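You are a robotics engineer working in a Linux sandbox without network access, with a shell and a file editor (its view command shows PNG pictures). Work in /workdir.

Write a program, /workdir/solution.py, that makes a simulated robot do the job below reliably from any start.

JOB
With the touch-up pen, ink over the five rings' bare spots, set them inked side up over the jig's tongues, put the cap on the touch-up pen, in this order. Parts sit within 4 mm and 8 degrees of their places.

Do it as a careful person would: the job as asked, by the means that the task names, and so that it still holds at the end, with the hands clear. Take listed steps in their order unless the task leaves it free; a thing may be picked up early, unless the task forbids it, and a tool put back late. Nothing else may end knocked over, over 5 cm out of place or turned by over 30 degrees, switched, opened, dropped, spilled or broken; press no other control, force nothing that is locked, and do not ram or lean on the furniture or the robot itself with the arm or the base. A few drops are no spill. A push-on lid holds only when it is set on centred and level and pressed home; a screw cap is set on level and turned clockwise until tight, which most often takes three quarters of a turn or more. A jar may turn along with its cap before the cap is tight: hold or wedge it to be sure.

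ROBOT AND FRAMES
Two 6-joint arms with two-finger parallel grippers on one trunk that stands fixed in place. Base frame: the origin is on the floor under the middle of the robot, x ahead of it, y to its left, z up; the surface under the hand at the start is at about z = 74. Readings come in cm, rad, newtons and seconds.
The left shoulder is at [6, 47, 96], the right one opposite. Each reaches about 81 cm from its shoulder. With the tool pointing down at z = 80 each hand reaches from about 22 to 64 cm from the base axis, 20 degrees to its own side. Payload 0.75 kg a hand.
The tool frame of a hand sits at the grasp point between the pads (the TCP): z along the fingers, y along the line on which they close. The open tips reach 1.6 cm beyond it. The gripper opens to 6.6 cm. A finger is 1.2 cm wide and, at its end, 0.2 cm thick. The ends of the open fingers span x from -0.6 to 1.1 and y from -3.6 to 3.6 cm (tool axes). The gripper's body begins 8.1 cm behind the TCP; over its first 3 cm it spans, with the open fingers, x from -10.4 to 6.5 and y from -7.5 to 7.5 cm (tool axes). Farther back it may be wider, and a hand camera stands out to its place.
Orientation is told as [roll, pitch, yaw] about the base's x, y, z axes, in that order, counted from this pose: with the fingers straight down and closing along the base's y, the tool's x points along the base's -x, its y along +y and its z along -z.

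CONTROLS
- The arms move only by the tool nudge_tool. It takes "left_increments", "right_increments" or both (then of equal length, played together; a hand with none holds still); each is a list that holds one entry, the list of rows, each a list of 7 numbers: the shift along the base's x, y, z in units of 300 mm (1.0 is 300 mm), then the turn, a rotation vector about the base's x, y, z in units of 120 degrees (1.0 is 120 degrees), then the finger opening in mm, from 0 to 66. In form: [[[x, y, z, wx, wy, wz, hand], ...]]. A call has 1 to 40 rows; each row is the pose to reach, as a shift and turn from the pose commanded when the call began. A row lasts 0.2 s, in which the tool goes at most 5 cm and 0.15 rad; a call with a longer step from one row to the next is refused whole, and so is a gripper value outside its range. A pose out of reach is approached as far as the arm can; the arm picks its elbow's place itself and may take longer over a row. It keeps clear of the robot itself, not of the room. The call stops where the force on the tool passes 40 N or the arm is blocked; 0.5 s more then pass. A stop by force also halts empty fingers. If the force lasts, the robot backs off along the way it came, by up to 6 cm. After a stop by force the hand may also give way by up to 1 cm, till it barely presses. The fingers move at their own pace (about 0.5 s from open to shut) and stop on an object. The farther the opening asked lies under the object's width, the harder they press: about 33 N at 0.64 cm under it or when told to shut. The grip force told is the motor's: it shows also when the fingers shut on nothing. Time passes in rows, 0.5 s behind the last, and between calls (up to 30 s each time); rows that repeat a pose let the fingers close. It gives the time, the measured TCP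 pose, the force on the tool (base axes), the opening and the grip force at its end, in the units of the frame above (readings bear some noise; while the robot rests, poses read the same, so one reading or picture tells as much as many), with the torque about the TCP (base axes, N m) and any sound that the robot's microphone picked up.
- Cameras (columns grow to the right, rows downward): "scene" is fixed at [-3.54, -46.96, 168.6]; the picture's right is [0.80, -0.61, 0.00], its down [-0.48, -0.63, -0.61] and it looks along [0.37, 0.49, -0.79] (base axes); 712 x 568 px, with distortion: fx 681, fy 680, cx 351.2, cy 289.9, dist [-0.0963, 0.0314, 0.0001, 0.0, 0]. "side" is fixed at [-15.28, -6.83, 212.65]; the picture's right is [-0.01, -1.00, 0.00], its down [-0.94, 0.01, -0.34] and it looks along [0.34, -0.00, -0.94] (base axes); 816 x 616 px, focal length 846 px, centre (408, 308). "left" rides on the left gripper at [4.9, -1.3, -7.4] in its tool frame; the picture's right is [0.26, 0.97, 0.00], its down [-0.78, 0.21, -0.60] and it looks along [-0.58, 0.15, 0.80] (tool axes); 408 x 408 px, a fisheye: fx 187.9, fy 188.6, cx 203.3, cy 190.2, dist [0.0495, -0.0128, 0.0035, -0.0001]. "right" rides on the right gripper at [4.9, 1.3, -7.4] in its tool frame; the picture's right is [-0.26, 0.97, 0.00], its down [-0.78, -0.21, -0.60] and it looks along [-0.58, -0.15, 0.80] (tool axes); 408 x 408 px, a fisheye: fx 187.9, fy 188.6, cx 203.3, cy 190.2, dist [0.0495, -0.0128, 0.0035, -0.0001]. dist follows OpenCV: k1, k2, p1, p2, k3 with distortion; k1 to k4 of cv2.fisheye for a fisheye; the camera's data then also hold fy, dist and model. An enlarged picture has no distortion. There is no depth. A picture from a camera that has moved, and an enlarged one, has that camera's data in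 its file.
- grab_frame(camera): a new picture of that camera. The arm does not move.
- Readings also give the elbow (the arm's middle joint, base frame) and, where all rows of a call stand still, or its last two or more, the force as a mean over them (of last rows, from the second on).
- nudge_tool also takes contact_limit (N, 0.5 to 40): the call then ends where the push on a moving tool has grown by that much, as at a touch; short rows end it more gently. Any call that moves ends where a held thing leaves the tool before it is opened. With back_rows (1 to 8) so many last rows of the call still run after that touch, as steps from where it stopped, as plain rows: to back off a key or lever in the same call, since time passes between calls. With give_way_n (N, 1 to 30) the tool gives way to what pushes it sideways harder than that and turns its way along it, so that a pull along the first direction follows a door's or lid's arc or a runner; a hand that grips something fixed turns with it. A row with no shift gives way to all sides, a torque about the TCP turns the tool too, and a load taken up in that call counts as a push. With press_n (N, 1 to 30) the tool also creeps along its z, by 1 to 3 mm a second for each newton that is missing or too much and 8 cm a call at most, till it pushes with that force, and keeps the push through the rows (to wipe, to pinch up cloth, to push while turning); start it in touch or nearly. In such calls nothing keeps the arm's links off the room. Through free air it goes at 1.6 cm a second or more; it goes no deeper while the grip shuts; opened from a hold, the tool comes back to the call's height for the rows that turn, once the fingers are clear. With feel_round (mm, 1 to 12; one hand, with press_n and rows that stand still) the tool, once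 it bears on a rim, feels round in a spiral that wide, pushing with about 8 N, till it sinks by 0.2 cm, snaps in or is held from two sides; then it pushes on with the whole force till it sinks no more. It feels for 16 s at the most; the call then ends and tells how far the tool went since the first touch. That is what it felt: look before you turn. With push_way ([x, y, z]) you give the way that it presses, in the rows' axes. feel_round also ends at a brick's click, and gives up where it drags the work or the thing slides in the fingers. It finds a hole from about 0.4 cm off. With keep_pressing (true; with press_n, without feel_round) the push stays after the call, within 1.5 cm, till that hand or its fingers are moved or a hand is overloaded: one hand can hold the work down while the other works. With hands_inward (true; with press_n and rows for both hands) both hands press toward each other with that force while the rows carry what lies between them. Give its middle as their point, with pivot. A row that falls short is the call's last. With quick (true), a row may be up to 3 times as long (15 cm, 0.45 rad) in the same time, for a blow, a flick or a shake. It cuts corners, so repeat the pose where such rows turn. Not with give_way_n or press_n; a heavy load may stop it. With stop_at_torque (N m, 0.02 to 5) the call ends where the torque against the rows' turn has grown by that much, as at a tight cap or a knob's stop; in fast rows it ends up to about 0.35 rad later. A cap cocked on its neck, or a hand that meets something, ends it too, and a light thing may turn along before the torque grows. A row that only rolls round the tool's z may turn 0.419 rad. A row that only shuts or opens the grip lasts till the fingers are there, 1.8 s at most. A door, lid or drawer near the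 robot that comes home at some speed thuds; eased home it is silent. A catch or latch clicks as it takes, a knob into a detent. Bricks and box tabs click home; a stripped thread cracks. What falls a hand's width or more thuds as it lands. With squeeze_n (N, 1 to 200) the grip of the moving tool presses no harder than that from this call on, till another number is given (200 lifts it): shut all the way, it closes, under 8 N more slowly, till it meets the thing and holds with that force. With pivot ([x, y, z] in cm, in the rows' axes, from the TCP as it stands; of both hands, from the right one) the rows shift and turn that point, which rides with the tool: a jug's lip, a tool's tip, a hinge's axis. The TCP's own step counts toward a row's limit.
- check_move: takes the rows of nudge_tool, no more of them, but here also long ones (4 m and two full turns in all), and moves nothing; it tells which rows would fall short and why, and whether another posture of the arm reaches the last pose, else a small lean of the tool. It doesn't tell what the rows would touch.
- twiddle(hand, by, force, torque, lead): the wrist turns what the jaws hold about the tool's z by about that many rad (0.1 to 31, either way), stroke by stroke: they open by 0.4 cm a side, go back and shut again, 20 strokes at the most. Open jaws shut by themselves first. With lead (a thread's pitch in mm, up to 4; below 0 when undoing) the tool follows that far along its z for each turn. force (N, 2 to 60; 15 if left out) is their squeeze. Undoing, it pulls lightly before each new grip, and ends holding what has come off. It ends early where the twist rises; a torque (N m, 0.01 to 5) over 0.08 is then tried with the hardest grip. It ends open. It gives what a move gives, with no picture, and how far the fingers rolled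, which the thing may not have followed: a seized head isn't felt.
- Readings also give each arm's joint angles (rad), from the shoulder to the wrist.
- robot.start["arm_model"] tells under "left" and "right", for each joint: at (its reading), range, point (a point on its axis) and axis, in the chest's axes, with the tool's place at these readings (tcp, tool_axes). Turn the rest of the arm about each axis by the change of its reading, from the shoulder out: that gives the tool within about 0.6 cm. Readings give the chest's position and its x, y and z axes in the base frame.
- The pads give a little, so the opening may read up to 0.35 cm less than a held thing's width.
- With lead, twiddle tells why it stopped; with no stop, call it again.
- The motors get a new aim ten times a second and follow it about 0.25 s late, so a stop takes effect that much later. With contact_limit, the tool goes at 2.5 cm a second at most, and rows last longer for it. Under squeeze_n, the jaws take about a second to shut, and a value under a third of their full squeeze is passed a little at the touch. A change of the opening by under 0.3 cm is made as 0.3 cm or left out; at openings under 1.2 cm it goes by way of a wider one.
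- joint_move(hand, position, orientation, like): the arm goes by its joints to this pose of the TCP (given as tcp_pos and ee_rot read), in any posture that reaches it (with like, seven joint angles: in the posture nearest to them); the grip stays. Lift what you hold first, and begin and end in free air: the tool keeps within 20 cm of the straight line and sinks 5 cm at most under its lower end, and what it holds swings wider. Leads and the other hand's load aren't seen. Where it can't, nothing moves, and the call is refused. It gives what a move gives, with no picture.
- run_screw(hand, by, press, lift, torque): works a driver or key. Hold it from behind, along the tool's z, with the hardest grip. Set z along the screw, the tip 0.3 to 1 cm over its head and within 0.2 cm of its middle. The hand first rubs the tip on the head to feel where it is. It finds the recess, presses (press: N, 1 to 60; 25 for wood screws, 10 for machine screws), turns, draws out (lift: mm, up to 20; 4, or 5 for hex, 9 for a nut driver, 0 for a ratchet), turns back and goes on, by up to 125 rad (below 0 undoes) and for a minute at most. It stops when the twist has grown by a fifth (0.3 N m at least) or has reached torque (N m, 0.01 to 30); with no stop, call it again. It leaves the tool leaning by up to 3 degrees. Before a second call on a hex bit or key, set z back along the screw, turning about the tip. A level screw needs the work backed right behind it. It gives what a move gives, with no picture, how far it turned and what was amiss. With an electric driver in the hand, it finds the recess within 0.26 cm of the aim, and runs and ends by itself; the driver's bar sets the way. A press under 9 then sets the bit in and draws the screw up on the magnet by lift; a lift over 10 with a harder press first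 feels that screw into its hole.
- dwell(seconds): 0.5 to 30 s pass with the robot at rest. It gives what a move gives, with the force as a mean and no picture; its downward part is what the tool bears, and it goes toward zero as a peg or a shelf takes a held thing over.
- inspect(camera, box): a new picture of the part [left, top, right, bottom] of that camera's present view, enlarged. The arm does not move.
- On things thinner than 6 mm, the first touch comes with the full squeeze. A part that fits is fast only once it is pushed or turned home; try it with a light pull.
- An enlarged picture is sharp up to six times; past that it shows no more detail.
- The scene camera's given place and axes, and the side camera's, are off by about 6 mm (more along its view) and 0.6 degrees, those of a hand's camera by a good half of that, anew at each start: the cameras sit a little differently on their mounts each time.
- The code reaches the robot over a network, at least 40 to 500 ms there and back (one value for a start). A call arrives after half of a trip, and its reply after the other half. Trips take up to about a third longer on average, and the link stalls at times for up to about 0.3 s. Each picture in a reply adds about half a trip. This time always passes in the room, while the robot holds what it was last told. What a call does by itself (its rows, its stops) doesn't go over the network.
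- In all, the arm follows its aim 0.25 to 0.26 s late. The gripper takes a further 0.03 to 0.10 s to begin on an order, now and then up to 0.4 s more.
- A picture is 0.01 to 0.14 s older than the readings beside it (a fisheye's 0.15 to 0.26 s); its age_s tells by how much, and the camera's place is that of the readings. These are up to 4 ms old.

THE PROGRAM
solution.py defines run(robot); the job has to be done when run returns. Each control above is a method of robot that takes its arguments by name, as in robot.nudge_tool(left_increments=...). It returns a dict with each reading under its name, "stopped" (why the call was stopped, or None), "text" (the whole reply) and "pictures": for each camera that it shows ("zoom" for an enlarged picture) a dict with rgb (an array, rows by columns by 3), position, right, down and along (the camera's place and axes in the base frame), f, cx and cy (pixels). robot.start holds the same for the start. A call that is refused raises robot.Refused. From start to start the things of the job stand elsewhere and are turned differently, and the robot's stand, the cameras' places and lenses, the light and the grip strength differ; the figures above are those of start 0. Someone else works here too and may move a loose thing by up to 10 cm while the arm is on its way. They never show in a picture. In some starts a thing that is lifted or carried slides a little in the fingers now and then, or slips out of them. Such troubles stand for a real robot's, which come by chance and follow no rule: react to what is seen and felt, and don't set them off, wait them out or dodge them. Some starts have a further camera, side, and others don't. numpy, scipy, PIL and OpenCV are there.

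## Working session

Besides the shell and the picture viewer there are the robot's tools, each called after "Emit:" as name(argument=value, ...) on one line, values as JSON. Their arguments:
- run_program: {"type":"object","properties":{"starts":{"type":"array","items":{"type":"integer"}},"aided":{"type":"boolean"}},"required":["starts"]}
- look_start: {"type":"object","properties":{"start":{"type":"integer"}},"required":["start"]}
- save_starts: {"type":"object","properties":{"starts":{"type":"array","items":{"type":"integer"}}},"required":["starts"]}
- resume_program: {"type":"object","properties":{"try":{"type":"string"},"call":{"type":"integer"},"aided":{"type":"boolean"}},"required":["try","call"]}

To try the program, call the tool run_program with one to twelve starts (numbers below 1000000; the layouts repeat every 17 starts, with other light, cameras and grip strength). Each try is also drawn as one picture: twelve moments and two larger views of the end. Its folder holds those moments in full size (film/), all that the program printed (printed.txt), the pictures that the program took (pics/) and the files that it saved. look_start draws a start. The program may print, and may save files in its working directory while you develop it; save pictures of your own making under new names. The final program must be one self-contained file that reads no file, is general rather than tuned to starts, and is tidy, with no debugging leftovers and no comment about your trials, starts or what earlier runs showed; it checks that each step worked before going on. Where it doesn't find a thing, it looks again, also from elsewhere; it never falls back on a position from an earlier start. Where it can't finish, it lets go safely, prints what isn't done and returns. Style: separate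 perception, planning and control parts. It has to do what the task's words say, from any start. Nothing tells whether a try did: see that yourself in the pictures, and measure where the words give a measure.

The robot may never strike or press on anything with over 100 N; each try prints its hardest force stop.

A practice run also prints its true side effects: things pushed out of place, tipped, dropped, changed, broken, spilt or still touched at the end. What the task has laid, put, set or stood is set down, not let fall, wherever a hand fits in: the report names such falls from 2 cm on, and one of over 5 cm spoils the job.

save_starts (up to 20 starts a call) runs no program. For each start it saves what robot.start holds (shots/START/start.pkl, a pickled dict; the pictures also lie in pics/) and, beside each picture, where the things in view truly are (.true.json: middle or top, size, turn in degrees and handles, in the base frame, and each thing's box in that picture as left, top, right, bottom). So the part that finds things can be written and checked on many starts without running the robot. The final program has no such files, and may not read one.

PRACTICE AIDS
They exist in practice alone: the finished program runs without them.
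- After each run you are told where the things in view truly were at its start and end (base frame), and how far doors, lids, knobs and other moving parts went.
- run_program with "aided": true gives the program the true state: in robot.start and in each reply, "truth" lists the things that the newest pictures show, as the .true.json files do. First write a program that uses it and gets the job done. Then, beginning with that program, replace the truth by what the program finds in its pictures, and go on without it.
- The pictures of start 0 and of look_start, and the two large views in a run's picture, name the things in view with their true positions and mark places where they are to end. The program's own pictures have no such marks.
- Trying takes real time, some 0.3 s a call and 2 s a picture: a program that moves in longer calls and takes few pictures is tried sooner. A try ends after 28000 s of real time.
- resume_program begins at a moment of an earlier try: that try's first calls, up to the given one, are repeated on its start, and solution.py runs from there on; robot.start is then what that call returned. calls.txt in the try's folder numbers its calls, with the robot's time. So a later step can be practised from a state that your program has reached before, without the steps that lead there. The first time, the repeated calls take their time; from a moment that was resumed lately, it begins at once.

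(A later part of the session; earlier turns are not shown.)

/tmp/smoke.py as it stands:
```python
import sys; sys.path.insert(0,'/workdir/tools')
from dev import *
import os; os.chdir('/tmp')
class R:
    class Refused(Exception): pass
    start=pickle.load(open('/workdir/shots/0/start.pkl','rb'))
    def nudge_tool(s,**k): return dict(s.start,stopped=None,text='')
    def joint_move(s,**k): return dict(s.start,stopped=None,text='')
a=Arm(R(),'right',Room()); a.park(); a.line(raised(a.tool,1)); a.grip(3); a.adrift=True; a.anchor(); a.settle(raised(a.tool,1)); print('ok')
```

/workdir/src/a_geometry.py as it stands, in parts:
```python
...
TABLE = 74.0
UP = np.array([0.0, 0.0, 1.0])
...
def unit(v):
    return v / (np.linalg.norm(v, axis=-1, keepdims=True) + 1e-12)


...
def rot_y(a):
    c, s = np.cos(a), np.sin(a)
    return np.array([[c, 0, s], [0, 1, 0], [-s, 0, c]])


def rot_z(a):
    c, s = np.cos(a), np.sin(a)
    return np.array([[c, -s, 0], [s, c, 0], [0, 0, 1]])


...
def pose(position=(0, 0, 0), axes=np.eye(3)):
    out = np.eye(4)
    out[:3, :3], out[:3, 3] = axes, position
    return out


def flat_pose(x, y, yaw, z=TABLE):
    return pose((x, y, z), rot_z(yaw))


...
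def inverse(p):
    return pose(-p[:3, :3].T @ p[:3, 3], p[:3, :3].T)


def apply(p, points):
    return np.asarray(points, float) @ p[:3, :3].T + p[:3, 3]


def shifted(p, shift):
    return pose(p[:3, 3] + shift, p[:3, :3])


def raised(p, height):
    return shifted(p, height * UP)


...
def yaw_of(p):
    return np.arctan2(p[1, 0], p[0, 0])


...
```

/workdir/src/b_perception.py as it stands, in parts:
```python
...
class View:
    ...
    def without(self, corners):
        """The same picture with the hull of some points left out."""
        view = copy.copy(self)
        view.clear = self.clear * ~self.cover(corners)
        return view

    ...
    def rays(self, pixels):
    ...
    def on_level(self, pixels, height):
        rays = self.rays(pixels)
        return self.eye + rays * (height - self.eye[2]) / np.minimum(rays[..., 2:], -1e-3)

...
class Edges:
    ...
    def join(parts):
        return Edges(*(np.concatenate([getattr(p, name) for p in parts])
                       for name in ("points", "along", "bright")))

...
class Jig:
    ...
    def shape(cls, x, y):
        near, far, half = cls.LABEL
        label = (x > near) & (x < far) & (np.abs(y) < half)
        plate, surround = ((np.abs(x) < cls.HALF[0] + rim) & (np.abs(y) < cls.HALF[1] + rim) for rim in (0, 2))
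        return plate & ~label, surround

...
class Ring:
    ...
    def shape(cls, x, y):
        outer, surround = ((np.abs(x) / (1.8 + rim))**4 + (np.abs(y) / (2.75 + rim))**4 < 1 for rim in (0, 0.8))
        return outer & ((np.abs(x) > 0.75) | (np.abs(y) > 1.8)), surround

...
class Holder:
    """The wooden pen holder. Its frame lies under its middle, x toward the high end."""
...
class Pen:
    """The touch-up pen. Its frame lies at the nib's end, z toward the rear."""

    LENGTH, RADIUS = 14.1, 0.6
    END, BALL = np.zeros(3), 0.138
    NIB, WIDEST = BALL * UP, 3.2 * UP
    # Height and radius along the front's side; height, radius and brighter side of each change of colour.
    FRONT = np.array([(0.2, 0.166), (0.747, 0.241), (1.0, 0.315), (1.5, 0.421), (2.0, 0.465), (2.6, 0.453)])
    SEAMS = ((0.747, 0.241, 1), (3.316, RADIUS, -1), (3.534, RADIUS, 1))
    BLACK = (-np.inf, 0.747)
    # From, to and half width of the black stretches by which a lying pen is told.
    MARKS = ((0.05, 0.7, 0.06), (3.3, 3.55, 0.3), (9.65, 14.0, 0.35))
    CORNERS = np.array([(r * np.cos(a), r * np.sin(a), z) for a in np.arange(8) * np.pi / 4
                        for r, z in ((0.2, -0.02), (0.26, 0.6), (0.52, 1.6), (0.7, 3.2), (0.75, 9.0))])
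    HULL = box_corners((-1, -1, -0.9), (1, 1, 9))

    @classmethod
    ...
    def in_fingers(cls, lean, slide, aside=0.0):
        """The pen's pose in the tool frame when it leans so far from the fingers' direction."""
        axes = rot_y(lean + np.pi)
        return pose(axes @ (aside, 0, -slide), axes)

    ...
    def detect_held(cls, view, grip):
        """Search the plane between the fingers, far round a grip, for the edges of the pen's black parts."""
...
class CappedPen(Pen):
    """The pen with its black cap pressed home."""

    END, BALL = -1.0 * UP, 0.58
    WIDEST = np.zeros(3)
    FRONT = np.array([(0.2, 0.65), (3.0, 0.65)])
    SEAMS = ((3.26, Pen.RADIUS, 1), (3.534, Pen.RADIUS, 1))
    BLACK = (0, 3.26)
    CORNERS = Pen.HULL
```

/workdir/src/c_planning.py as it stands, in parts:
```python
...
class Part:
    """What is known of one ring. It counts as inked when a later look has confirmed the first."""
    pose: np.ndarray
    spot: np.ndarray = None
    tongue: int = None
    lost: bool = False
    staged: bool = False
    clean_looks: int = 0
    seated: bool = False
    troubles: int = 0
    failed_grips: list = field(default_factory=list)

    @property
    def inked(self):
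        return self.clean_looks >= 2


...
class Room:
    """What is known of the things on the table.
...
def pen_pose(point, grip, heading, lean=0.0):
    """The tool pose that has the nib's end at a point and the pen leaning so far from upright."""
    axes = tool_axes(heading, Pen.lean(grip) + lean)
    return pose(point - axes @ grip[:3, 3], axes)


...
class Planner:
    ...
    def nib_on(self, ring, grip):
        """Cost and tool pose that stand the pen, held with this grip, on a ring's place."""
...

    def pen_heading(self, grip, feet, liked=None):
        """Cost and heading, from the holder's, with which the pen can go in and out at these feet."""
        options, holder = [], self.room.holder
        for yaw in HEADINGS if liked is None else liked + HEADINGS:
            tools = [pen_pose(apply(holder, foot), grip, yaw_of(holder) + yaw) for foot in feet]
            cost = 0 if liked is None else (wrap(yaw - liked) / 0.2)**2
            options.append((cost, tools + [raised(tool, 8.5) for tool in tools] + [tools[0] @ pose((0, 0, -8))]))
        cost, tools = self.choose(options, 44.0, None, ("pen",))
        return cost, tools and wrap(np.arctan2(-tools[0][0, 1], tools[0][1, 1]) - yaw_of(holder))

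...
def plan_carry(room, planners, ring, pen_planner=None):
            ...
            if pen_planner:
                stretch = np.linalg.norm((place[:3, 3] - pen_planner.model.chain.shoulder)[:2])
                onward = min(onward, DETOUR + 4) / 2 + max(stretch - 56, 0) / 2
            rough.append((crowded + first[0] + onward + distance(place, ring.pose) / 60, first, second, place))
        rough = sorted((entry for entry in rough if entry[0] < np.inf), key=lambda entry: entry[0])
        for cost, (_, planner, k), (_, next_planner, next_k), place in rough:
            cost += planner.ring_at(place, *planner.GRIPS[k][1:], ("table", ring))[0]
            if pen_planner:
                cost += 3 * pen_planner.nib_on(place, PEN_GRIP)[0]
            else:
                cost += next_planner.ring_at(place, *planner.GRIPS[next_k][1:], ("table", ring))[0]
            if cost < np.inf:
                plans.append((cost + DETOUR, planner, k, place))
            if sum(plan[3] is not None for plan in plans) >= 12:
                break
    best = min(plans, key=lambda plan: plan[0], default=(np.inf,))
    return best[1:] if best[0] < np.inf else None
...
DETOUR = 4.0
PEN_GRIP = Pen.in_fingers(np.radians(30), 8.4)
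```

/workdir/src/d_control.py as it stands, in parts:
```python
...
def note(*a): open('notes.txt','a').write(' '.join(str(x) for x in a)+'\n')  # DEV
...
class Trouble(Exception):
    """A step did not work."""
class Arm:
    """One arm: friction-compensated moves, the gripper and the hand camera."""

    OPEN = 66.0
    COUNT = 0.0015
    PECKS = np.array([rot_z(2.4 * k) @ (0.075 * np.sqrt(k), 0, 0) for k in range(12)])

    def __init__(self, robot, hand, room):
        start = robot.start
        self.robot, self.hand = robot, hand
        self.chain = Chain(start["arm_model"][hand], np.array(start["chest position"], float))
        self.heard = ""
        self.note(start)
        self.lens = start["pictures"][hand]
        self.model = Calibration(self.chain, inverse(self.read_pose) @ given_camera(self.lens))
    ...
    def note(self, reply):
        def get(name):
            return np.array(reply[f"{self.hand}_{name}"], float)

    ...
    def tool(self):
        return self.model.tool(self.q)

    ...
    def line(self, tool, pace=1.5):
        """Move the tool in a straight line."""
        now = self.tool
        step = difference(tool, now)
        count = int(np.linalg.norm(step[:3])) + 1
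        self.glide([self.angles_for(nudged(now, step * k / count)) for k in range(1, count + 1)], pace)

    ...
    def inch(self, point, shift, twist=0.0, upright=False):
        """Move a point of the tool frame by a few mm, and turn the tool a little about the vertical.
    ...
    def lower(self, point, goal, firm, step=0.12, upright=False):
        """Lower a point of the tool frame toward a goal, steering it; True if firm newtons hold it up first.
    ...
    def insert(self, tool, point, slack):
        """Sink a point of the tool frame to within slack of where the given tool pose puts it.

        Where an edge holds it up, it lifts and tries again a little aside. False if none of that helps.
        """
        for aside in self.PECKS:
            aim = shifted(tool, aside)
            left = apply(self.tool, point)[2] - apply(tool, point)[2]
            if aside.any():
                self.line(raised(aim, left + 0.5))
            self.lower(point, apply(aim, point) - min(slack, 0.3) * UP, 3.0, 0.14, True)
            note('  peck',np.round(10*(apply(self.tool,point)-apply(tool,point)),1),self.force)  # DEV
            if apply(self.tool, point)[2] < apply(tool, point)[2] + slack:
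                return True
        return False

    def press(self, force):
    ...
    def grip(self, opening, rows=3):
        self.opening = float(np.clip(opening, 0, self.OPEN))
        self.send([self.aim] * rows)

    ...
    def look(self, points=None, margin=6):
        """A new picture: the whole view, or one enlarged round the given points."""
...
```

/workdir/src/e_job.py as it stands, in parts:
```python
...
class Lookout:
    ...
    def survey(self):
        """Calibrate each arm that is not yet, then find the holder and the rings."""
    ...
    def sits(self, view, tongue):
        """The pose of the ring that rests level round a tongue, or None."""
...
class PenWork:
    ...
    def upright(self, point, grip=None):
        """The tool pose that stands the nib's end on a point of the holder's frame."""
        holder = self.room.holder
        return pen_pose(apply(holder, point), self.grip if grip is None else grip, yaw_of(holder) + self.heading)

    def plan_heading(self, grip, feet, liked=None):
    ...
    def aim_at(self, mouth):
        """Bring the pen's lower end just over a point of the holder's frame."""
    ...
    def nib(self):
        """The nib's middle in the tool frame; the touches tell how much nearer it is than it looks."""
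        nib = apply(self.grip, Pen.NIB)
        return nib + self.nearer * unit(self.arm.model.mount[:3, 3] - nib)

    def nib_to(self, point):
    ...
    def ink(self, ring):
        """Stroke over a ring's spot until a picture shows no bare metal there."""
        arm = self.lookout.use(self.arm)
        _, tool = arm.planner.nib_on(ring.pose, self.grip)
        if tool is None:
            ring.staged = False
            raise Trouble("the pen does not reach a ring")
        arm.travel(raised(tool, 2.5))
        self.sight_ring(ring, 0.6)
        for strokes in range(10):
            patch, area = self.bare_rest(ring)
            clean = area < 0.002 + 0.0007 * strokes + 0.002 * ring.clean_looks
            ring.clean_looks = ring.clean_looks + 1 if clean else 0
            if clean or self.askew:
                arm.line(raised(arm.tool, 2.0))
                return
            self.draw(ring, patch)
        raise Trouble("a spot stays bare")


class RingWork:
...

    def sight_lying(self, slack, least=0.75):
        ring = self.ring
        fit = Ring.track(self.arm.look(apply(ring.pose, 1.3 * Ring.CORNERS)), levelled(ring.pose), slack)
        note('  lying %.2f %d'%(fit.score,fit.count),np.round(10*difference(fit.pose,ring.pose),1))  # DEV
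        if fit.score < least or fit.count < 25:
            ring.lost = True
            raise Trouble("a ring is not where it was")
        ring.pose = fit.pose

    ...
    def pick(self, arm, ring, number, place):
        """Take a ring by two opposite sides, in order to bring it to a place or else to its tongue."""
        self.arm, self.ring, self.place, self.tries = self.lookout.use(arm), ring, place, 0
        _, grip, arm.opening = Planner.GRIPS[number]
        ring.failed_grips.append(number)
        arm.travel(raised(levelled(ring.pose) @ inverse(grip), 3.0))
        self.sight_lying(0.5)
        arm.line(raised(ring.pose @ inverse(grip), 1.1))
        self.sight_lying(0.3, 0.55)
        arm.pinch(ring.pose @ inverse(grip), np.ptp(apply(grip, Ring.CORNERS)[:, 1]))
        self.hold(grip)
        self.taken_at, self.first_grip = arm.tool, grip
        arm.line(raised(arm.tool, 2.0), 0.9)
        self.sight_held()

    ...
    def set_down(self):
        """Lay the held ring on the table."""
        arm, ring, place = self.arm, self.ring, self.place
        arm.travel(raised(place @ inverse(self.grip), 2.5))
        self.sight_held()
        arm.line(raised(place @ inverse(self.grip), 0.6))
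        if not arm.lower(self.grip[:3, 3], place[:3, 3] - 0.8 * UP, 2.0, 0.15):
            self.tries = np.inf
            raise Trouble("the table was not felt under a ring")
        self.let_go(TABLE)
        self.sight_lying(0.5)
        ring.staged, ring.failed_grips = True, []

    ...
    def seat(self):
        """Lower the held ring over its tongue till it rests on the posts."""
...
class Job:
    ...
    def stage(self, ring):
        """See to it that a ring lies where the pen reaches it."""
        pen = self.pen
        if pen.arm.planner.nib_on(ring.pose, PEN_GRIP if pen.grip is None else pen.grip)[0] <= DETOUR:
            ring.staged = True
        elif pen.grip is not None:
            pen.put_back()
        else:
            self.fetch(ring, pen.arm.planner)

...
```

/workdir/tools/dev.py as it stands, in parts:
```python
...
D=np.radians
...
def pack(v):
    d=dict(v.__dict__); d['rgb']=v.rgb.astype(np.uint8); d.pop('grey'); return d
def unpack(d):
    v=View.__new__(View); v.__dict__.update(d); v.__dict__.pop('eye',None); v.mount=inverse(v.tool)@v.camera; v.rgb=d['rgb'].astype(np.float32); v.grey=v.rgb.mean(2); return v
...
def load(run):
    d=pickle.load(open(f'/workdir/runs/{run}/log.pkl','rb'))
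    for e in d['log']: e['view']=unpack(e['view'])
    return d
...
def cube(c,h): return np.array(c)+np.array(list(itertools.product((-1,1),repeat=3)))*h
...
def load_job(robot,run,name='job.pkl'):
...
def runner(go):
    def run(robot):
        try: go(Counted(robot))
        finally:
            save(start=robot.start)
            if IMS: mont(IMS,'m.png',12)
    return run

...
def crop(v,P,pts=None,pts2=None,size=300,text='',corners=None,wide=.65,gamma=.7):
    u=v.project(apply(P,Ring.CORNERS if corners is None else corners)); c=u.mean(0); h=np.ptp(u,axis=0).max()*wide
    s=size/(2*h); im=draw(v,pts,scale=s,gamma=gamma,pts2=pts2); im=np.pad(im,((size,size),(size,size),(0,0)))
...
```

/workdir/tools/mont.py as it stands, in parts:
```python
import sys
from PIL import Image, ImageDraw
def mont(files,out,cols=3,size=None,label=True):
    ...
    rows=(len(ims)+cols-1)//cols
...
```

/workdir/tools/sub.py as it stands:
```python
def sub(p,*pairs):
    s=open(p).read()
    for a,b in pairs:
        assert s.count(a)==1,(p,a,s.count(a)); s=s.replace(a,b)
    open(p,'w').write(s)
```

```bash
cd /workdir && grep -v -E '^\s+(low|holder)' runs/050_start6/notes.txt | cut -c1-200
```

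```text
  pen 0.86 lean 12.1 [ 0.26 -0.01  7.82] w 1.04
  pen 0.87 lean 12.1 [ 0.26 -0.01  7.82] w 1.04
TRY slide (0, 0, 0) True [-0.7  0.2 -2.7] [-1.4  0.1  6.5]
  slide [-0.7  0.2 -2.7] [-3.4 -1.1  7.3]
  slide [-1.   2.2 -2.4] [-1.3 -0.7  7.5]
  slide [-0.8  1.3 -3. ] [ 1.1 -0.5 10.1]
  slide [-1.8  1.1 -3. ] [ 1.8  1.1 10.2]
  slide [-0.8 -2.7 -4.4] [1.2 1.3 0.6]
  slide [ 0.8 -2.4 -5.5] [0.9 1.4 0.7]
END [ 0.8 -2.4 -5.5] [('pen', [47.9, -27.8, 87.8], -71.0), ('cap', [48.0, -27.8, 81.9], -78.0), ('der', [47.2, -24.7, 77.3], -75.0)]
  pen 0.89 lean 11.4 [ 0.28 -0.02  7.8 ] w 1.04
  pen 0.91 lean 11.4 [ 0.27 -0.01  7.8 ] w 1.04
TRY push (0, 0, 0) True [ 0.3  1.5 -2.5] [-1.8  0.2  7.6]
  push [ 0.1  2.  -2.4] [-2.  -1.4  9.1]
  push [ 0.2  2.  -2.9] [-1.2 -0.2  9.2]
  push [-0.2  4.  -2.6] [-1.   0.8 12.4]
  push [-0.3  4.3 -3.1] [-1.1 -0.2 13. ]
  push [-0.4  5.1 -3. ] [-2.   0.8 13. ]
  push [-0.6  5.9 -3.7] [-1.9 -0.1 13.7]
  push [-0.7  6.7 -3.6] [-1.5  0.2 13.9]
  push [-0.8  7.4 -3.7] [-2.  -0.5 14.8]
END [-0.8  7.4 -3.7] [('pen', [48.4, -27.6, 88.1], -74.0), ('cap', [48.1, -27.7, 82.2], -81.0), ('der', [47.2, -24.8, 77.3], -77.0)]
  pen 0.62 lean 14.2 [ 0.27 -0.04  8.03] w 1.04
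  pen 0.86 lean 17.1 [ 0.19 -0.01  7.79] w 1.04
TRY slide (0.1, -0.15, 0) False [  0.6  -1.6 -15.4] [-1.4  0.2  2.4]
END [  0.6  -1.6 -15.4] [('pen', [48.0, -27.9, 86.8], -74.0), ('cap', [48.0, -27.8, 80.9], -81.0), ('der', [47.2, -24.8, 77.3], -77.0)]
  pen 0.89 lean 17.0 [ 0.2  -0.02  7.79] w 1.04
  pen 0.89 lean 17.1 [ 0.19 -0.01  7.79] w 1.04
TRY push (0.1, -0.15, 0) False [  0.9  -1.1 -15. ] [0.3 0.3 1. ]
END [  0.9  -1.1 -15. ] [('pen', [47.9, -27.9, 86.7], -74.0), ('cap', [47.9, -27.9, 80.8], -81.0), ('der', [47.2, -24.8, 77.3], -77.0)]
  pen 0.87 lean 17.1 [ 0.19 -0.02  7.79] w 1.04
  pen 0.87 lean 17.1 [ 0.18 -0.01  7.79] w 1.04
TRY slide (-0.1, 0.15, 0) True [-1.6  2.5 -3.7] [-2.4 -1.2  8.2]
  slide [-1.6  2.5 -3.7] [-1.5 -2.2  9.7]
  slide [-1.6  2.5 -3.7] [-3.4 -2.4  8.8]
  slide [-1.7  2.7 -3.6] [-3.7 -2.7  8.9]
  slide [-2.   2.7 -3.6] [-1.2 -3.  10.1]
  slide [-1.9  2.4 -3.7] [-0.9 -1.5  8.3]
  slide [-1.9  2.4 -3.7] [-1.  -0.7  9.1]
  slide [-0.9  2.6 -3.7] [-1.5 -0.4  8.5]
  slide [-1.4  2.8 -3.6] [-2.1 -1.3 10.3]
  slide [-1.1  2.9 -3.6] [-3.3 -1.8  9.9]
  slide [-2.6  3.7 -3.4] [-2.1 -2.   7.7]
  slide [-2.8  3.8 -3.3] [ 0.  -1.8  8.8]
  slide [-1.8  1.4 -3.9] [-0.1 -0.9  9.8]
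  slide [-1.9  1.8 -3.6] [-0.3  0.8  6.4]
  slide [-0.6  2.1 -3.6] [-0.2  0.8  8. ]
  slide [-1.4  2.5 -3.4] [-3.   0.4  8.7]
  slide [-1.5  2.6 -3.6] [-4.  -1.8 10.2]
  slide [-1.2  3.1 -3.3] [-2.3 -2.6  9.6]
  slide [-1.5  3.1 -3.3] [-0.1 -1.7 12.4]
  slide [-1.6  2.5 -3.4] [-0.8 -2.6 11.5]
  slide [-1.4  2.  -3.5] [-0.3 -0.2 10.8]
  slide [-1.4  2.  -3.5] [ 0.2  0.1 10.6]
  slide [-1.1  2.6 -3.4] [-3.2  0.   8.7]
  slide [-1.4  4.2 -3.9] [-2.9 -2.1 10.4]
  slide [-2.4  5.1 -3.7] [-1.3 -2.1 11.9]
END [-2.4  5.1 -3.7] [('pen', [48.3, -27.6, 88.1], -75.0), ('cap', [48.0, -27.7, 82.1], -82.0), ('der', [47.2, -24.8, 77.3], -77.0)]
  pen 0.75 lean 19.9 [ 0.2  -0.02  7.81] w 1.04
  pen 0.86 lean 21.2 [ 0.1  -0.02  7.84] w 1.04
TRY push (-0.1, 0.15, 0) True [-0.8  3.9  1.4] [ 1.4 -0.1  4.1]
  push [-0.8  3.9  1.4] [-0.6 -0.5  3.9]
  push [-0.8  3.9  1.4] [-1.1 -0.5  4.3]
  push [-0.8  3.9  1.4] [0.9 0.5 5.5]
  push [-0.8  3.9  1.4] [-0.9  0.1  6.8]
  push [-0.9  4.4  1.6] [-1.6 -1.   6.3]
  push [-0.9  4.5  0.5] [-2.4 -1.7  9.1]
  push [-1.2  6.4  1.1] [-0.3 -0.7  9.9]
  push [-1.2  6.6  0.7] [-2.3 -1.1 10. ]
  push [-1.3  7.4  0.9] [-2.9 -1.  10.3]
  push [-1.5  9.2  1. ] [-1.8 -1.  12.2]
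  push [-1.7 10.3  1.3] [-2.  -0.9 13.1]
  push [-1.6 10.2  0.9] [-0.9 -1.7 14.3]
END [-1.6 10.2  0.9] [('pen', [48.7, -27.5, 88.5], -75.0), ('cap', [48.8, -27.5, 82.6], -82.0), ('der', [47.2, -24.8, 77.3], -77.0)]
  pen 0.90 lean 22.1 [ 0.05 -0.02  7.87] w 1.04
  pen 0.89 lean 22.4 [ 0.03 -0.01  7.88] w 1.04
TRY feel (-0.1, 0.15, 0) True [-1.4  3.   0.7] [-0.8  0.3  6.9]
time_s: 2147.9
left_tcp_pos: [28.57, 51.94, 104.46]
left_ee_rot: [-0.005, -0.009, 0.178]
left_wrist_force: [-0.4, 0.5, 1.2]
left_mean force: [0.04, -0.05, 0.06]
left_torque: [0.0, -0.01, -0.01]
left_gripper_width: 4.59
left_grasp_force: 0.0
left_joint angles: [-0.22, -0.428, 0.0, 2.044, 0.005, 1.518, -0.042]
left_elbow: [-0.82, 45.5, 125.81]
right_tcp_pos: [48.02, -27.66, 88.97]
right_ee_rot: [-0.047, -0.393, 0.608]
right_wrist_force: [0.4, 0.3, 2.5]
right_mean force: [-0.01, 0.79, 6.93]
right_torque: [0.09, -0.05, -0.05]
right_gripper_width: 1.04
right_grasp_force: 33.2
right_joint angles: [0.421, 0.255, 0.0, 1.885, 0.045, 0.609, -0.211]
right_elbow: [18.09, -41.59, 123.5]
right joints allow a turn about the tool's z of: [3.142, -2.793]
the right tool went since the first touch: [-0.07, -0.5, -0.51]
chest position: [-0.0, 0.03, 96.0]
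chest axes: [[1.0, 0.0, 0.0], [0.0, 1.0, -0.0001], [0.0, 0.0001, 1.0]]
stopped in row 3 (right hand): it sank and bears again, or is held from two sides; the commanded pose is now the measured one
  felt [ 2.4  0.2 -5.3] [0.4 0.3 2.5]
END [ 2.4  0.2 -5.3] [('pen', [48.1, -28.1, 88.1], -74.0), ('cap', [47.9, -28.1, 82.1], -81.0), ('der', [47.4, -24.9, 77.3], -79.0)]
```

```bash
cd /workdir && cat > /tmp/c2.py <<'E'
import sys,glob,re; sys.path.insert(0,'tools')
from dev import *
for run in ['038_start1','038_start2','044_start9','048_start5','048_start7','048_start6','050_start6']:
    d=load(run); L=d['log']
    out=[]
    for k,e in enumerate(L[:-1]):
        if not(e['tag'].endswith('aim_at/look') and L[k+1]['tag'].endswith('sight_holder')) or not e['truth']: continue
        T={t['name']:t for t in e['truth']+L[k+1]['truth']}
        if not all(n in T for n in('pen cap','touch-up pen','pen holder')): continue
        capped=T['pen cap']['centre'][2]>78
        kind=CappedPen if capped else Pen
        v,w=e['view'],L[k+1]['view']
        h=T['pen holder']; H=flat_pose(*h['centre'][:2],D(h['yaw']))
        nib=np.array(T['touch-up pen']['centre'])-(0,0,7.05)
        loc=apply(inverse(v.tool),nib); lean=np.arccos(-v.tool[2,2])
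        g=pose(loc*(1,0,1),rot_y(lean+np.pi))
        f=kind.detect_held(v,g)
        for _ in range(3): f=kind.fit(v,f.pose,.1,.5)
        fh=max((Holder.fit(w.without(apply(w.tool@f.pose,Pen.HULL)),H@pose(axes=rot_z(a)),s) for s in(.3,.7,1.4) for a in (0,np.pi)),key=lambda f:f.score)
        fh=Holder.fit(w.without(apply(w.tool@f.pose,Pen.HULL)),fh.pose,.3)
        est=apply(inverse(fh.pose)@v.tool@f.pose,(0,0,0))[2]; true=nib[2]-(h['centre'][2]-3.315)
        out.append('%s %.2f %+.1f'%('C' if capped else 'P',f.score,10*(est-true)))
    print(run,' | '.join(out[-14:]))
E
python /tmp/c2.py
```

```text
038_start1 P 0.37 +5.7 | P 0.43 -2.6 | P 0.41 +1.7 | P 0.41 -6.5 | C 0.65 -0.2 | C 0.52 +4.9
038_start2 P 0.90 +6.0 | P 0.31 +3.8 | P 0.84 +1.5 | P 0.69 +1.8 | C 0.85 +2.3 | C 0.85 +3.7
044_start9 P 0.90 +1.5 | P 0.32 +5.0 | P 0.94 +1.6 | P 0.73 +1.1 | P 0.86 +2.3 | P 0.72 +1.3 | C 0.83 +2.7 | C 0.84 +3.0
048_start5 P 0.83 +1.8 | P 0.90 -2.3 | P 0.84 +1.4 | P 0.87 +1.2 | P 0.80 +1.8 | P 0.63 -1.2 | C 0.80 +2.7 | C 0.81 +2.7
048_start7 P 0.95 +0.7 | P 0.91 +1.0 | P 0.88 +1.8 | P 0.46 +8.1 | C 0.86 +1.9 | C 0.84 +2.0
048_start6 P 0.79 -2.5 | P 0.78 -2.9 | P 0.89 +2.0 | P 0.80 -1.3 | P 0.92 +2.4 | P 0.92 +2.1 | P 0.82 +2.0 | P 0.70 +0.7 | C 0.85 +3.3 | C 0.88 +2.9 | C 0.87 +2.4 | C 0.85 +3.0 | C 0.79 +3.3 | C 0.77 +3.1
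050_start6 C 0.85 +2.2 | C 0.87 +2.3 | C 0.89 +1.5 | C 0.89 +2.5 | C 0.85 +2.1 | C 0.86 +2.5 | C 0.89 +2.8 | C 0.90 +2.4 | C 0.88 +2.8 | C 0.87 +2.8 | C 0.89 +2.6 | C 0.86 +2.7 | C 0.90 +2.4 | C 0.86 +3.0
```

```bash
cd /workdir && cat > /tmp/e1.py <<'E'
import sys; sys.path.insert(0,'tools')
from sub import sub
sub('src/d_control.py',
('''    PECKS = np.array([rot_z(2.4 * k) @ (0.075 * np.sqrt(k), 0, 0) for k in range(12)])
''','''    PECKS = np.array([rot_z(2.4 * k) @ (0.075 * np.sqrt(k), 0, 0) for k in range(6)])
'''),
('''        Where an edge holds it up, it lifts and tries again a little aside. False if none of that helps.
        """
        for aside in self.PECKS:
            aim = shifted(tool, aside)
            left = apply(self.tool, point)[2] - apply(tool, point)[2]
            if aside.any():
                self.line(raised(aim, left + 0.5))
            self.lower(point, apply(aim, point) - min(slack, 0.3) * UP, 3.0, 0.14, True)
            note('  peck',np.round(10*(apply(self.tool,point)-apply(tool,point)),1),self.force)  # DEV
            if apply(self.tool, point)[2] < apply(tool, point)[2] + slack:
                return True
        return False
''','''        Where an edge holds it up, it rubs, or else lifts and tries again a little aside. False if
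        none of that helps.
        """
        for aside in self.PECKS:
            goal = apply(tool, point) + aside
            if aside.any():
                self.line(raised(shifted(tool, aside), apply(self.tool, point)[2] - goal[2] + 0.6))
            for rubs in range(3):
                self.lower(point, goal - min(slack, 0.3) * UP, 3.0, 0.14, True)
                note('  peck',np.round(10*(apply(self.tool,point)-apply(tool,point)),1),self.force)  # DEV
                if apply(self.tool, point)[2] < goal[2] + slack:
                    return True
                if rubs == 2 or not self.rub(point, goal):
                    break
        return False

    def rub(self, point, middle):
        """Slide a point of the tool frame, which bears on an edge, across a middle and back; True once it gives."""
        start, push = apply(self.tool, point), self.force[2]
        outward = unit(-self.tool[:3, 0] * (1, 1, 0))
        for side in np.array([-1, 1]) * (np.sign((start - middle) @ outward) or 1):
            for _ in range(4):
                miss = (middle + 0.2 * side * outward - apply(self.tool, point)) * (1, 1, 0)
                if side * (miss @ outward) < 0.05:
                    break
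                self.inch(point, miss * min(0.7, 0.15 / np.linalg.norm(miss)))
                note('    rub',np.round(10*(apply(self.tool,point)-middle),1),self.force)  # DEV
                if self.force[2] < push / 2 or apply(self.tool, point)[2] < start[2] - 0.15:
                    return True
        return False
'''))
sub('src/b_perception.py',
('''    NIB, WIDEST = BALL * UP, 3.2 * UP
''','''    NIB, WIDEST = BALL * UP, 3.2 * UP
    # How much nearer to the camera the front is than its outline tells.
    NEARER = 0.0
'''),
('''    WIDEST = np.zeros(3)
''','''    WIDEST, NEARER = np.zeros(3), -0.22
'''))
sub('src/e_job.py',
('''        return pen_pose(apply(holder, point), self.grip if grip is None else grip, yaw_of(holder) + self.heading)
''','''        grip = self.drawn_near(self.kind.NEARER) if grip is None else grip
        return pen_pose(apply(holder, point), grip, yaw_of(holder) + self.heading)

    def drawn_near(self, length):
        """The grip, with the pen's front moved along the camera's line of sight."""
        return shifted(self.grip, length * unit(self.arm.model.mount[:3, 3] - self.grip[:3, 3]))
'''),
('''        nib = apply(self.grip, Pen.NIB)
        return nib + self.nearer * unit(self.arm.model.mount[:3, 3] - nib)
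''','''        return apply(self.drawn_near(self.nearer), Pen.NIB)
'''))
E
python /tmp/e1.py; cat > tools/exp.py <<'E'
from dev import *
def go(robot):
    job=load_job(robot,'048_start6','job1874.pkl')
    arm=job.arms[1]; pen=job.pen; room=job.room
    foot=Holder.HOLE-pen.kind.END
    for aside in ((0,0,0),(0,0,0),(0,0,0),(0,.12,0),(0,-.12,0),(.1,0,0),(-.1,0,0),(0,0,0)):
        pen.aim_at(np.r_[Holder.HOLE[:2],Holder.HIGH])
        point=apply(pen.grip,pen.kind.WIDEST)
        tool=pen.upright(foot+np.array(aside)+4.6*UP)
        note('TRY',aside)
        ok=arm.insert(tool,point,.3)
        arm.look(apply(room.holder,cube((3,0,7.3),1.3)))
        note('END',ok,[(t['name'][-3:],t['centre'],t['yaw']) for t in arm.last_truth if 'pen' in t['name']])
        arm.line(raised(tool,3.5))
run=runner(go)
E
python /tmp/smoke.py 2>&1 | tail -3
```

```text
ok
```

Emit:
resume_program(try="048_start6", call=1874, aided=true)

```text
start 6: the program ran to its end; ended at 2247 s after 338 calls; force stops 0; side effects: tu pen is still touched; picture: runs/051_start6/film.png
truly, at the start (base frame, cm): touch-up pen middle [49.0, -27.0, 81.7], turned -65.0 degrees; drying jig middle [48.4, 9.0, 75.5], turned -90.0 degrees; coated ring middle [33.0, 25.5, 74.2], turned 45.0 degrees; coated ring middle [25.9, 10.5, 74.2], turned -120.0 degrees; coated ring middle [39.2, 0.5, 74.2], turned -66.0 degrees; coated ring middle [28.9, -3.6, 74.2], turned -173.0 degrees; coated ring middle [38.7, 13.4, 74.2], turned 107.0 degrees; pen cap middle [46.5, -21.4, 76.5], turned -65.0 degrees; pen holder middle [47.7, -24.0, 77.3], turned -65.0 degrees; drying leaflet middle [68.0, 5.4, 87.3], turned -83.0 degrees
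truly, at the end (base frame, cm): touch-up pen middle [47.8, -27.9, 90.5], turned -76.0 degrees; drying jig middle [48.4, 9.0, 75.5], turned -90.0 degrees; coated ring middle [48.7, 24.2, 76.0], turned -90.0 degrees; coated ring middle [48.7, 16.6, 76.0], turned -89.0 degrees; coated ring middle [48.7, 9.0, 76.0], turned -90.0 degrees; coated ring middle [48.6, 1.4, 76.0], turned -90.0 degrees; coated ring middle [48.7, -6.2, 76.0], turned -90.0 degrees; pen cap middle [47.8, -27.8, 84.6], turned -83.0 degrees; pen holder middle [47.1, -24.8, 77.3], turned -80.0 degrees; lot basket middle [74.6, -33.0, 77.5], turned -86.0 degrees; ring bundle middle [44.6, -59.0, 76.1], turned -75.0 degrees; drying leaflet middle [68.0, 5.4, 87.3], turned -83.0 degrees; raw slider middle [33.9, 79.5, 76.5], turned -90.0 degrees; raw rectangle ring middle [38.2, 79.5, 76.5], turned -90.0 degrees; raw d-ring middle [42.5, 79.5, 76.6], turned -90.0 degrees; raw rectangle ring middle [46.8, 79.5, 76.5], turned -90.0 degrees
```

```bash
cd /workdir && grep -v -E '^\s+(low|holder)' runs/051_start6/notes.txt | cut -c1-200
```

```text
  pen 0.87 lean 12.1 [ 0.26 -0.01  7.82] w 1.04
  pen 0.87 lean 12.1 [ 0.26 -0.01  7.82] w 1.04
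TRY (0, 0, 0)
  peck [0.8 1.3 8.2] [-1.4 -1.   7.3]
    rub [0.7 0.3 8.1] [-0.1 -0.4  8.4]
    rub [0.7 0.3 8.1] [1.  0.  9.9]
    rub [-3.  -1.3  7.1] [-1.9 -0.4  0.8]
  peck [-1.3 -0.3 -3.8] [-2.1 -1.   1.1]
END True [('pen', [47.9, -27.8, 86.8], -71.0), ('cap', [48.1, -27.7, 80.9], -78.0), ('der', [47.3, -24.7, 77.4], -76.0)]
  pen 0.87 lean 10.6 [ 0.27 -0.01  7.82] w 1.04
  pen 0.89 lean 10.6 [ 0.26 -0.01  7.82] w 1.04
TRY (0, 0, 0)
  peck [1.3 0.7 9.2] [-0.3 -1.2  6.3]
    rub [0.9 0.5 8.9] [ 0. -1.  9.]
    rub [0.4 0.3 8.8] [ 0.8 -0.1 10. ]
    rub [0.  1.2 8.8] [ 3.1  0.2 11. ]
    rub [-0.8 -0.4  8.6] [ 2.5  1.5 10.8]
    rub [-0.6 -0.9  8.6] [ 0.   0.2 10.8]
    rub [-0.6 -0.9  8.6] [-0.3 -0.8  9.5]
    rub [-0.4 -0.6  8.7] [-2.3 -1.6  8.3]
    rub [1.  0.5 8.4] [-0.3  0.1  6.3]
  peck [0.5 0.3 8.4] [-0.8 -2.2  6.3]
    rub [ 1.  -0.2  8.4] [ 1.4 -0.8  8. ]
    rub [ 1.  -0.2  8.4] [2.1 0.5 7.5]
    rub [-1.1  0.   8.2] [ 0.5 -0.2  8. ]
    rub [-2.6 -0.6  8. ] [-0.6 -0.5  6.4]
    rub [-2.3 -1.4  8. ] [-1.3 -0.7  5.9]
    rub [-1.3 -0.9  8.1] [-2.2 -1.8  6. ]
    rub [-0.6 -0.6  8.2] [-0.7 -0.1  6.5]
    rub [ 0.4 -0.2  8.3] [-1.4 -1.2  6.2]
  peck [ 0.6 -1.4  8.8] [0.  0.5 7.1]
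    rub [-0.8 -0.2  7.3] [-0.8  0.2  0.6]
  peck [-0.1 -0.9 -2.9] [ 0.  -0.4  1.7]
END True [('pen', [48.1, -27.7, 86.9], -72.0), ('cap', [48.1, -27.7, 81.0], -79.0), ('der', [47.3, -24.7, 77.3], -76.0)]
  pen 0.89 lean 10.7 [ 0.25 -0.01  7.82] w 1.04
  pen 0.90 lean 10.7 [ 0.25 -0.    7.82] w 1.04
TRY (0, 0, 0)
  peck [ 0.4 -0.2 -2.8] [ 0.1 -1.4  2.2]
END True [('pen', [48.0, -27.7, 86.9], -73.0), ('cap', [48.0, -27.7, 80.9], -80.0), ('der', [47.3, -24.7, 77.3], -76.0)]
  pen 0.86 lean 10.7 [ 0.25 -0.01  7.82] w 1.04
  pen 0.89 lean 10.8 [ 0.25 -0.    7.82] w 1.04
TRY (0, 0.12, 0)
  peck [0.3 0.3 9.2] [-1.5 -0.3  5.4]
    rub [ 0.4 -0.1  9.1] [ 0.8  0.7 10.4]
    rub [-0.  -0.5  9.1] [ 0.7 -0.5  9.2]
    rub [-2.4 -2.   5.9] [3.1 0.9 1.1]
  peck [-0.4 -0.6 -3.9] [-0.2  0.2  1.6]
END True [('pen', [48.0, -27.8, 86.8], -73.0), ('cap', [48.0, -27.8, 80.9], -80.0), ('der', [47.2, -24.7, 77.3], -77.0)]
  pen 0.89 lean 11.0 [ 0.24 -0.01  7.82] w 1.04
  pen 0.90 lean 11.0 [ 0.24 -0.01  7.82] w 1.04
TRY (0, -0.12, 0)
  peck [ 0.1  0.4 -3.3] [ 1.  -0.6  1.7]
END True [('pen', [47.7, -27.7, 86.9], -75.0), ('cap', [47.7, -27.7, 81.0], -82.0), ('der', [47.1, -24.7, 77.3], -79.0)]
  pen 0.85 lean 11.2 [ 0.24 -0.01  7.82] w 1.04
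  pen 0.87 lean 11.2 [ 0.24 -0.01  7.82] w 1.04
TRY (0.1, 0, 0)
  peck [ 1.  -0.1  8.4] [-0.1 -0.5  8.5]
    rub [1.5 0.1 8.5] [0.5 0.6 9.9]
    rub [-0.8 -0.9  7.6] [ 0.7 -0.1  8.6]
    rub [-1.6 -1.   7.5] [2.5 0.4 3.2]
  peck [-0.9 -0.5  7.6] [0.4 0.3 6.9]
    rub [-0.   0.4  6.7] [-0.4  0.1  1.6]
  peck [-0.2 -0.2 -3.6] [0.8 0.6 2.1]
END True [('pen', [47.6, -27.8, 86.9], -77.0), ('cap', [47.6, -27.8, 81.0], -84.0), ('der', [47.0, -24.7, 77.3], -79.0)]
  pen 0.88 lean 11.1 [ 0.24 -0.01  7.81] w 1.04
  pen 0.91 lean 11.0 [ 0.25 -0.01  7.81] w 1.04
TRY (-0.1, 0, 0)
  peck [-0.2  0.2  8.4] [-1.4 -0.3  6.8]
    rub [-0.2  0.2  8.4] [-2.2 -0.8  7.9]
    rub [3.1 1.7 8.4] [-0.7 -0.8  7.8]
    rub [2.4 0.5 8.2] [-0.6  0.3  9.5]
    rub [1.7 0.  8.1] [1.3 0.3 8.8]
    rub [ 1.  -0.3  8.5] [ 1.2 -0.3  9.3]
    rub [-0.3 -0.8  8.3] [1.8 0.3 8.8]
  peck [-1.1 -0.3  8.7] [-3.4 -1.8  5.4]
    rub [2.9 0.8 8.4] [-0.6 -1.5  4.1]
    rub [2.7 0.7 8.3] [1.2 0.2 4.3]
    rub [2.  0.9 8.2] [1.1 1.  7.2]
    rub [1.2 0.  8.1] [ 1.5 -1.4  7. ]
    rub [-2.  -1.4  7.9] [ 0.5 -1.6  7.3]
  peck [ 0.5 -1.2  8.4] [-1.6  0.2  6.7]
    rub [ 0.1 -0.3  8.3] [0.8 0.9 6.1]
    rub [-0.2 -0.9  8.3] [0.1 1.1 6.5]
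    rub [-2.8 -1.1  8. ] [ 1.  -0.8  1.5]
  peck [-0.7 -0.8 -3.1] [-0.4 -1.1  1.5]
END True [('pen', [47.5, -27.9, 87.0], -77.0), ('cap', [47.7, -27.8, 81.0], -84.0), ('der', [47.1, -24.7, 77.3], -80.0)]
  pen 0.90 lean 9.0 [ 0.37 -0.03  7.6 ] w 1.04
  pen 0.85 lean 9.0 [ 0.37 -0.02  7.6 ] w 1.04
TRY (0, 0, 0)
  peck [1.2 0.6 9.9] [-0.1 -0.7  9.6]
    rub [1.2 0.6 9.9] [ 1.5  0.5 10.1]
    rub [1.2 0.6 9.9] [ 1.9  0.5 11.1]
    rub [-0.1  0.1  9.8] [ 1.9  0.  11. ]
    rub [-3.2 -1.6  9.5] [ 1.  -0.5  9.3]
    rub [-3.2 -1.6  9.5] [-1.4 -1.2  8.8]
    rub [-2.1 -1.1  9.3] [ 0.1  0.4 12.1]
    rub [0.4 0.5 9.1] [ 2.1  0.4 14.2]
    rub [0.7 0.7 9.1] [-0.4  0.  14.4]
  peck [-0.2  0.3  8.8] [-0.3 -0.4  6.1]
    rub [0.2 0.2 8.8] [-0.5 -0.9  6.6]
    rub [-0.1 -0.4  8.8] [1.5 0.5 6.7]
    rub [-2.6 -1.5  8.5] [0.4 0.1 8.1]
    rub [-3.3 -1.3  8.5] [-0.7 -1.   5.9]
    rub [-1.6 -0.5  8.6] [ 1.1 -1.7  9.5]
    rub [-1.1 -0.3  8.7] [-0.5 -2.1  9.5]
    rub [0.7 0.5 8.9] [-1.1 -1.5  7.1]
  peck [ 0.9 -1.6  9. ] [-1.  -1.2  5.5]
    rub [1.1 0.1 9.1] [ 0.2 -0.1  7.3]
    rub [-0.1  0.   9. ] [0.1 0.1 7.2]
    rub [-2.7 -1.6  7.8] [ 0.6 -0.2  0.8]
  peck [ 0.2 -1.5 -3.1] [-1.2 -0.1  1.7]
END True [('pen', [47.8, -27.9, 86.8], -76.0), ('cap', [47.7, -27.9, 80.9], -83.0), ('der', [47.1, -24.8, 77.3], -80.0)]
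```

```bash
cd /workdir && cat > /tmp/e2.py <<'E'
import sys; sys.path.insert(0,'tools')
from sub import sub
sub('src/b_perception.py',('np.zeros(3), -0.22','np.zeros(3), -0.3'))
sub('src/c_planning.py',
('''    staged: bool = False
''','''    staged: bool = False
    awkward: bool = False
'''),
('''    def pen_heading(self''','''    def inking_cost(self, ring):
        """Cost of inking a ring at a place, even if the pen sits a little otherwise in the fingers."""
        return max(self.nib_on(ring, Pen.in_fingers(INK_LEAN + side * 0.06, PEN_SLIDE - side * 0.4))[0] for side in (-1, 1))

    def pen_heading(self'''),
('3 * pen_planner.nib_on(place, PEN_GRIP)[0]','3 * pen_planner.inking_cost(place)'),
('''PEN_GRIP = Pen.in_fingers(np.radians(30), 8.4)''','''INK_LEAN, PEN_SLIDE = np.radians(30), 8.4
PEN_GRIP = Pen.in_fingers(INK_LEAN, PEN_SLIDE)'''))
sub('src/e_job.py',
('''            ring.staged = False
            raise Trouble("the pen does not reach a ring")''','''            ring.staged, ring.awkward = False, True
            raise Trouble("the pen does not reach a ring")'''),
('''ring.staged, ring.failed_grips = True, []''','''ring.staged, ring.awkward, ring.failed_grips = True, False, []'''),
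('''        if pen.arm.planner.nib_on(ring.pose, PEN_GRIP if pen.grip is None else pen.grip)[0] <= DETOUR:
''','''        if not ring.awkward and pen.arm.planner.inking_cost(ring.pose) <= DETOUR + 1:
'''),
('least=0.75','least=0.6'),('self.sight_lying(0.3, 0.55)','self.sight_lying(0.3, 0.5)'))
E
python /tmp/e2.py; sed -n 296,306p src/e_job.py; grep -n "SLIDE" src/*.py; cat > /tmp/s1.py <<'E'
import sys,glob,re; sys.path.insert(0,'tools')
from dev import *
S=[]
for run in ['034_start0','038_start1','038_start2','044_start9','048_start5','048_start7','048_start6']:
    d=load(run); L=d['log']; job=pickle.load(open(sorted(glob.glob(f'runs/{run}/job*.pkl')+glob.glob(f'runs/{run}/survey.pkl'))[0],'rb'))
    for k,e in enumerate(L):
        if e['tag'].endswith('deliver/seat') or 'check_seat' in e['tag']:
            v=e['view']; r=v.rays(np.array(v.grey.shape[::-1])/2)
            p=v.on_level(np.array(v.grey.shape[::-1])/2,TABLE+2)
            t=int(np.argmin([np.linalg.norm(job.room.seat(t)[:2,3]-p[:2]) for t in range(5)]))
            tr=[(x['centre'],x.get('size')) for x in e['truth'] or [] if x['name']=='coated ring' and np.linalg.norm(np.array(x['centre'][:2])-job.room.seat(t)[:2,3])<3]
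            S.append(dict(run=run,k=k,view=pack(v),jig=job.room.jig,t=t,truth=tr)); print(run,k,t,tr)
pickle.dump(S,open('/tmp/sits.pkl','wb'))
E
python /tmp/s1.py
```

```text
        """The grip, with the pen's front moved along the camera's line of sight."""
        return shifted(self.grip, length * unit(self.arm.model.mount[:3, 3] - self.grip[:3, 3]))

    def plan_heading(self, grip, feet, liked=None):
        _, self.heading = self.arm.planner.pen_heading(grip, feet, liked)
        if self.heading is None:
            raise Trouble("the pen holder is out of reach")

    def take(self, leans, feet):
        """Draw the pen out of the holder, with the fingers at one of these slants to it."""
        arm, room, foot = self.lookout.use(self.arm), self.room, self.room.pen_foot
src/c_planning.py:287:        return max(self.nib_on(ring, Pen.in_fingers(INK_LEAN + side * 0.06, PEN_SLIDE - side * 0.4))[0] for side in (-1, 1))
src/c_planning.py:419:INK_LEAN, PEN_SLIDE = np.radians(30), 8.4
src/c_planning.py:420:PEN_GRIP = Pen.in_fingers(INK_LEAN, PEN_SLIDE)
src/e_job.py:226:    SLIDE = 8.4
src/e_job.py:308:        grips = [Pen.in_fingers(np.radians(lean), self.SLIDE, 0.15 * (lean > 25)) for lean in leans]
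034_start0 99 4 [([43.7, -11.2, 76.0], [5.4, 3.5, 0.5])]
034_start0 110 1 [([43.6, 11.6, 76.0], [5.4, 3.5, 0.5])]
034_start0 116 3 [([43.7, -3.6, 76.0], [5.4, 3.5, 0.5])]
034_start0 122 2 [([43.6, 3.9, 76.0], [5.4, 3.5, 0.5])]
034_start0 128 0 [([43.7, 19.1, 76.0], [5.4, 3.5, 0.5])]
038_start1 143 4 [([48.6, 3.8, 76.0], [5.4, 3.5, 0.5])]
038_start1 149 3 [([48.6, 11.4, 76.0], [5.4, 3.5, 0.5])]
038_start1 155 2 [([48.7, 19.0, 76.0], [5.4, 3.5, 0.5])]
038_start1 161 0 [([48.6, 34.2, 76.0], [5.4, 3.5, 0.5])]
038_start1 167 1 [([48.7, 26.6, 76.0], [5.4, 3.5, 0.5])]
038_start2 108 2 [([48.6, 14.0, 76.0], [5.4, 3.5, 0.5])]
038_start2 114 4 [([48.6, -1.2, 76.0], [5.4, 3.5, 0.5])]
038_start2 120 1 [([48.7, 21.5, 76.0], [5.4, 3.5, 0.5])]
038_start2 126 0 [([48.7, 29.1, 76.0], [5.4, 3.5, 0.5])]
038_start2 132 3 [([48.6, 6.4, 76.0], [5.4, 3.5, 0.5])]
044_start9 143 3 [([58.7, -3.5, 76.0], [5.4, 3.5, 0.5])]
044_start9 150 4 [([58.7, -11.3, 76.0], [5.4, 3.5, 0.5])]
044_start9 162 1 [([58.7, 11.6, 76.0], [5.4, 3.5, 0.5])]
044_start9 169 2 [([58.7, 4.0, 76.0], [5.4, 3.5, 0.5])]
044_start9 176 0 [([58.7, 19.1, 76.0], [5.4, 3.5, 0.5])]
048_start5 99 4 [([48.7, -1.3, 76.4], [5.4, 3.5, 0.5])]
048_start5 106 2 [([48.6, 14.0, 76.0], [5.4, 3.5, 0.5])]
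048_start5 113 3 [([48.7, 6.4, 76.0], [5.4, 3.5, 0.5])]
048_start5 124 1 [([48.7, 21.5, 76.0], [5.4, 3.5, 0.5])]
048_start5 131 0 [([48.7, 29.1, 76.0], [5.4, 3.5, 0.5])]
048_start7 123 4 [([48.7, -6.2, 76.0], [5.4, 3.5, 0.5])]
048_start7 130 0 [([48.7, 24.2, 76.0], [5.4, 3.5, 0.5])]
048_start7 137 3 [([48.7, 1.4, 76.0], [5.4, 3.5, 0.5])]
048_start7 144 1 [([48.6, 16.6, 76.0], [5.4, 3.5, 0.5])]
048_start7 151 2 [([48.6, 9.0, 76.0], [5.4, 3.5, 0.5])]
048_start6 220 3 [([48.6, 1.4, 76.0], [5.4, 3.5, 0.5])]
048_start6 227 2 [([48.7, 9.0, 76.0], [5.4, 3.5, 0.5])]
048_start6 234 0 [([48.7, 24.2, 76.0], [5.4, 3.5, 0.5])]
048_start6 241 1 [([48.7, 16.6, 76.0], [5.4, 3.5, 0.5])]
048_start6 248 4 [([48.7, -6.2, 76.0], [5.4, 3.5, 0.5])]
```

```bash
cd /workdir && sed -i 's/self.SLIDE, 0.15/PEN_SLIDE, 0.15/; /^    SLIDE = 8.4$/d' src/e_job.py && cat > /tmp/s2.py <<'E'
import sys,glob,re; sys.path.insert(0,'tools')
from dev import *
S=pickle.load(open('/tmp/sits.pkl','rb')); ims=[]
for n in (0,5,10,15,16,18,20,21,22,25,30,34):
    s=S[n]; v=unpack(s['view']); seat=Room(jig=s['jig']).seat(s['t'])
    ims.append(crop(v,seat,None,None,size=320,text='%d %s %d'%(n,s['run'],s['k']),gamma=.55))
mont(ims,'/tmp/m.png',4)
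E
python /tmp/s2.py
```

```text
(no output)
```

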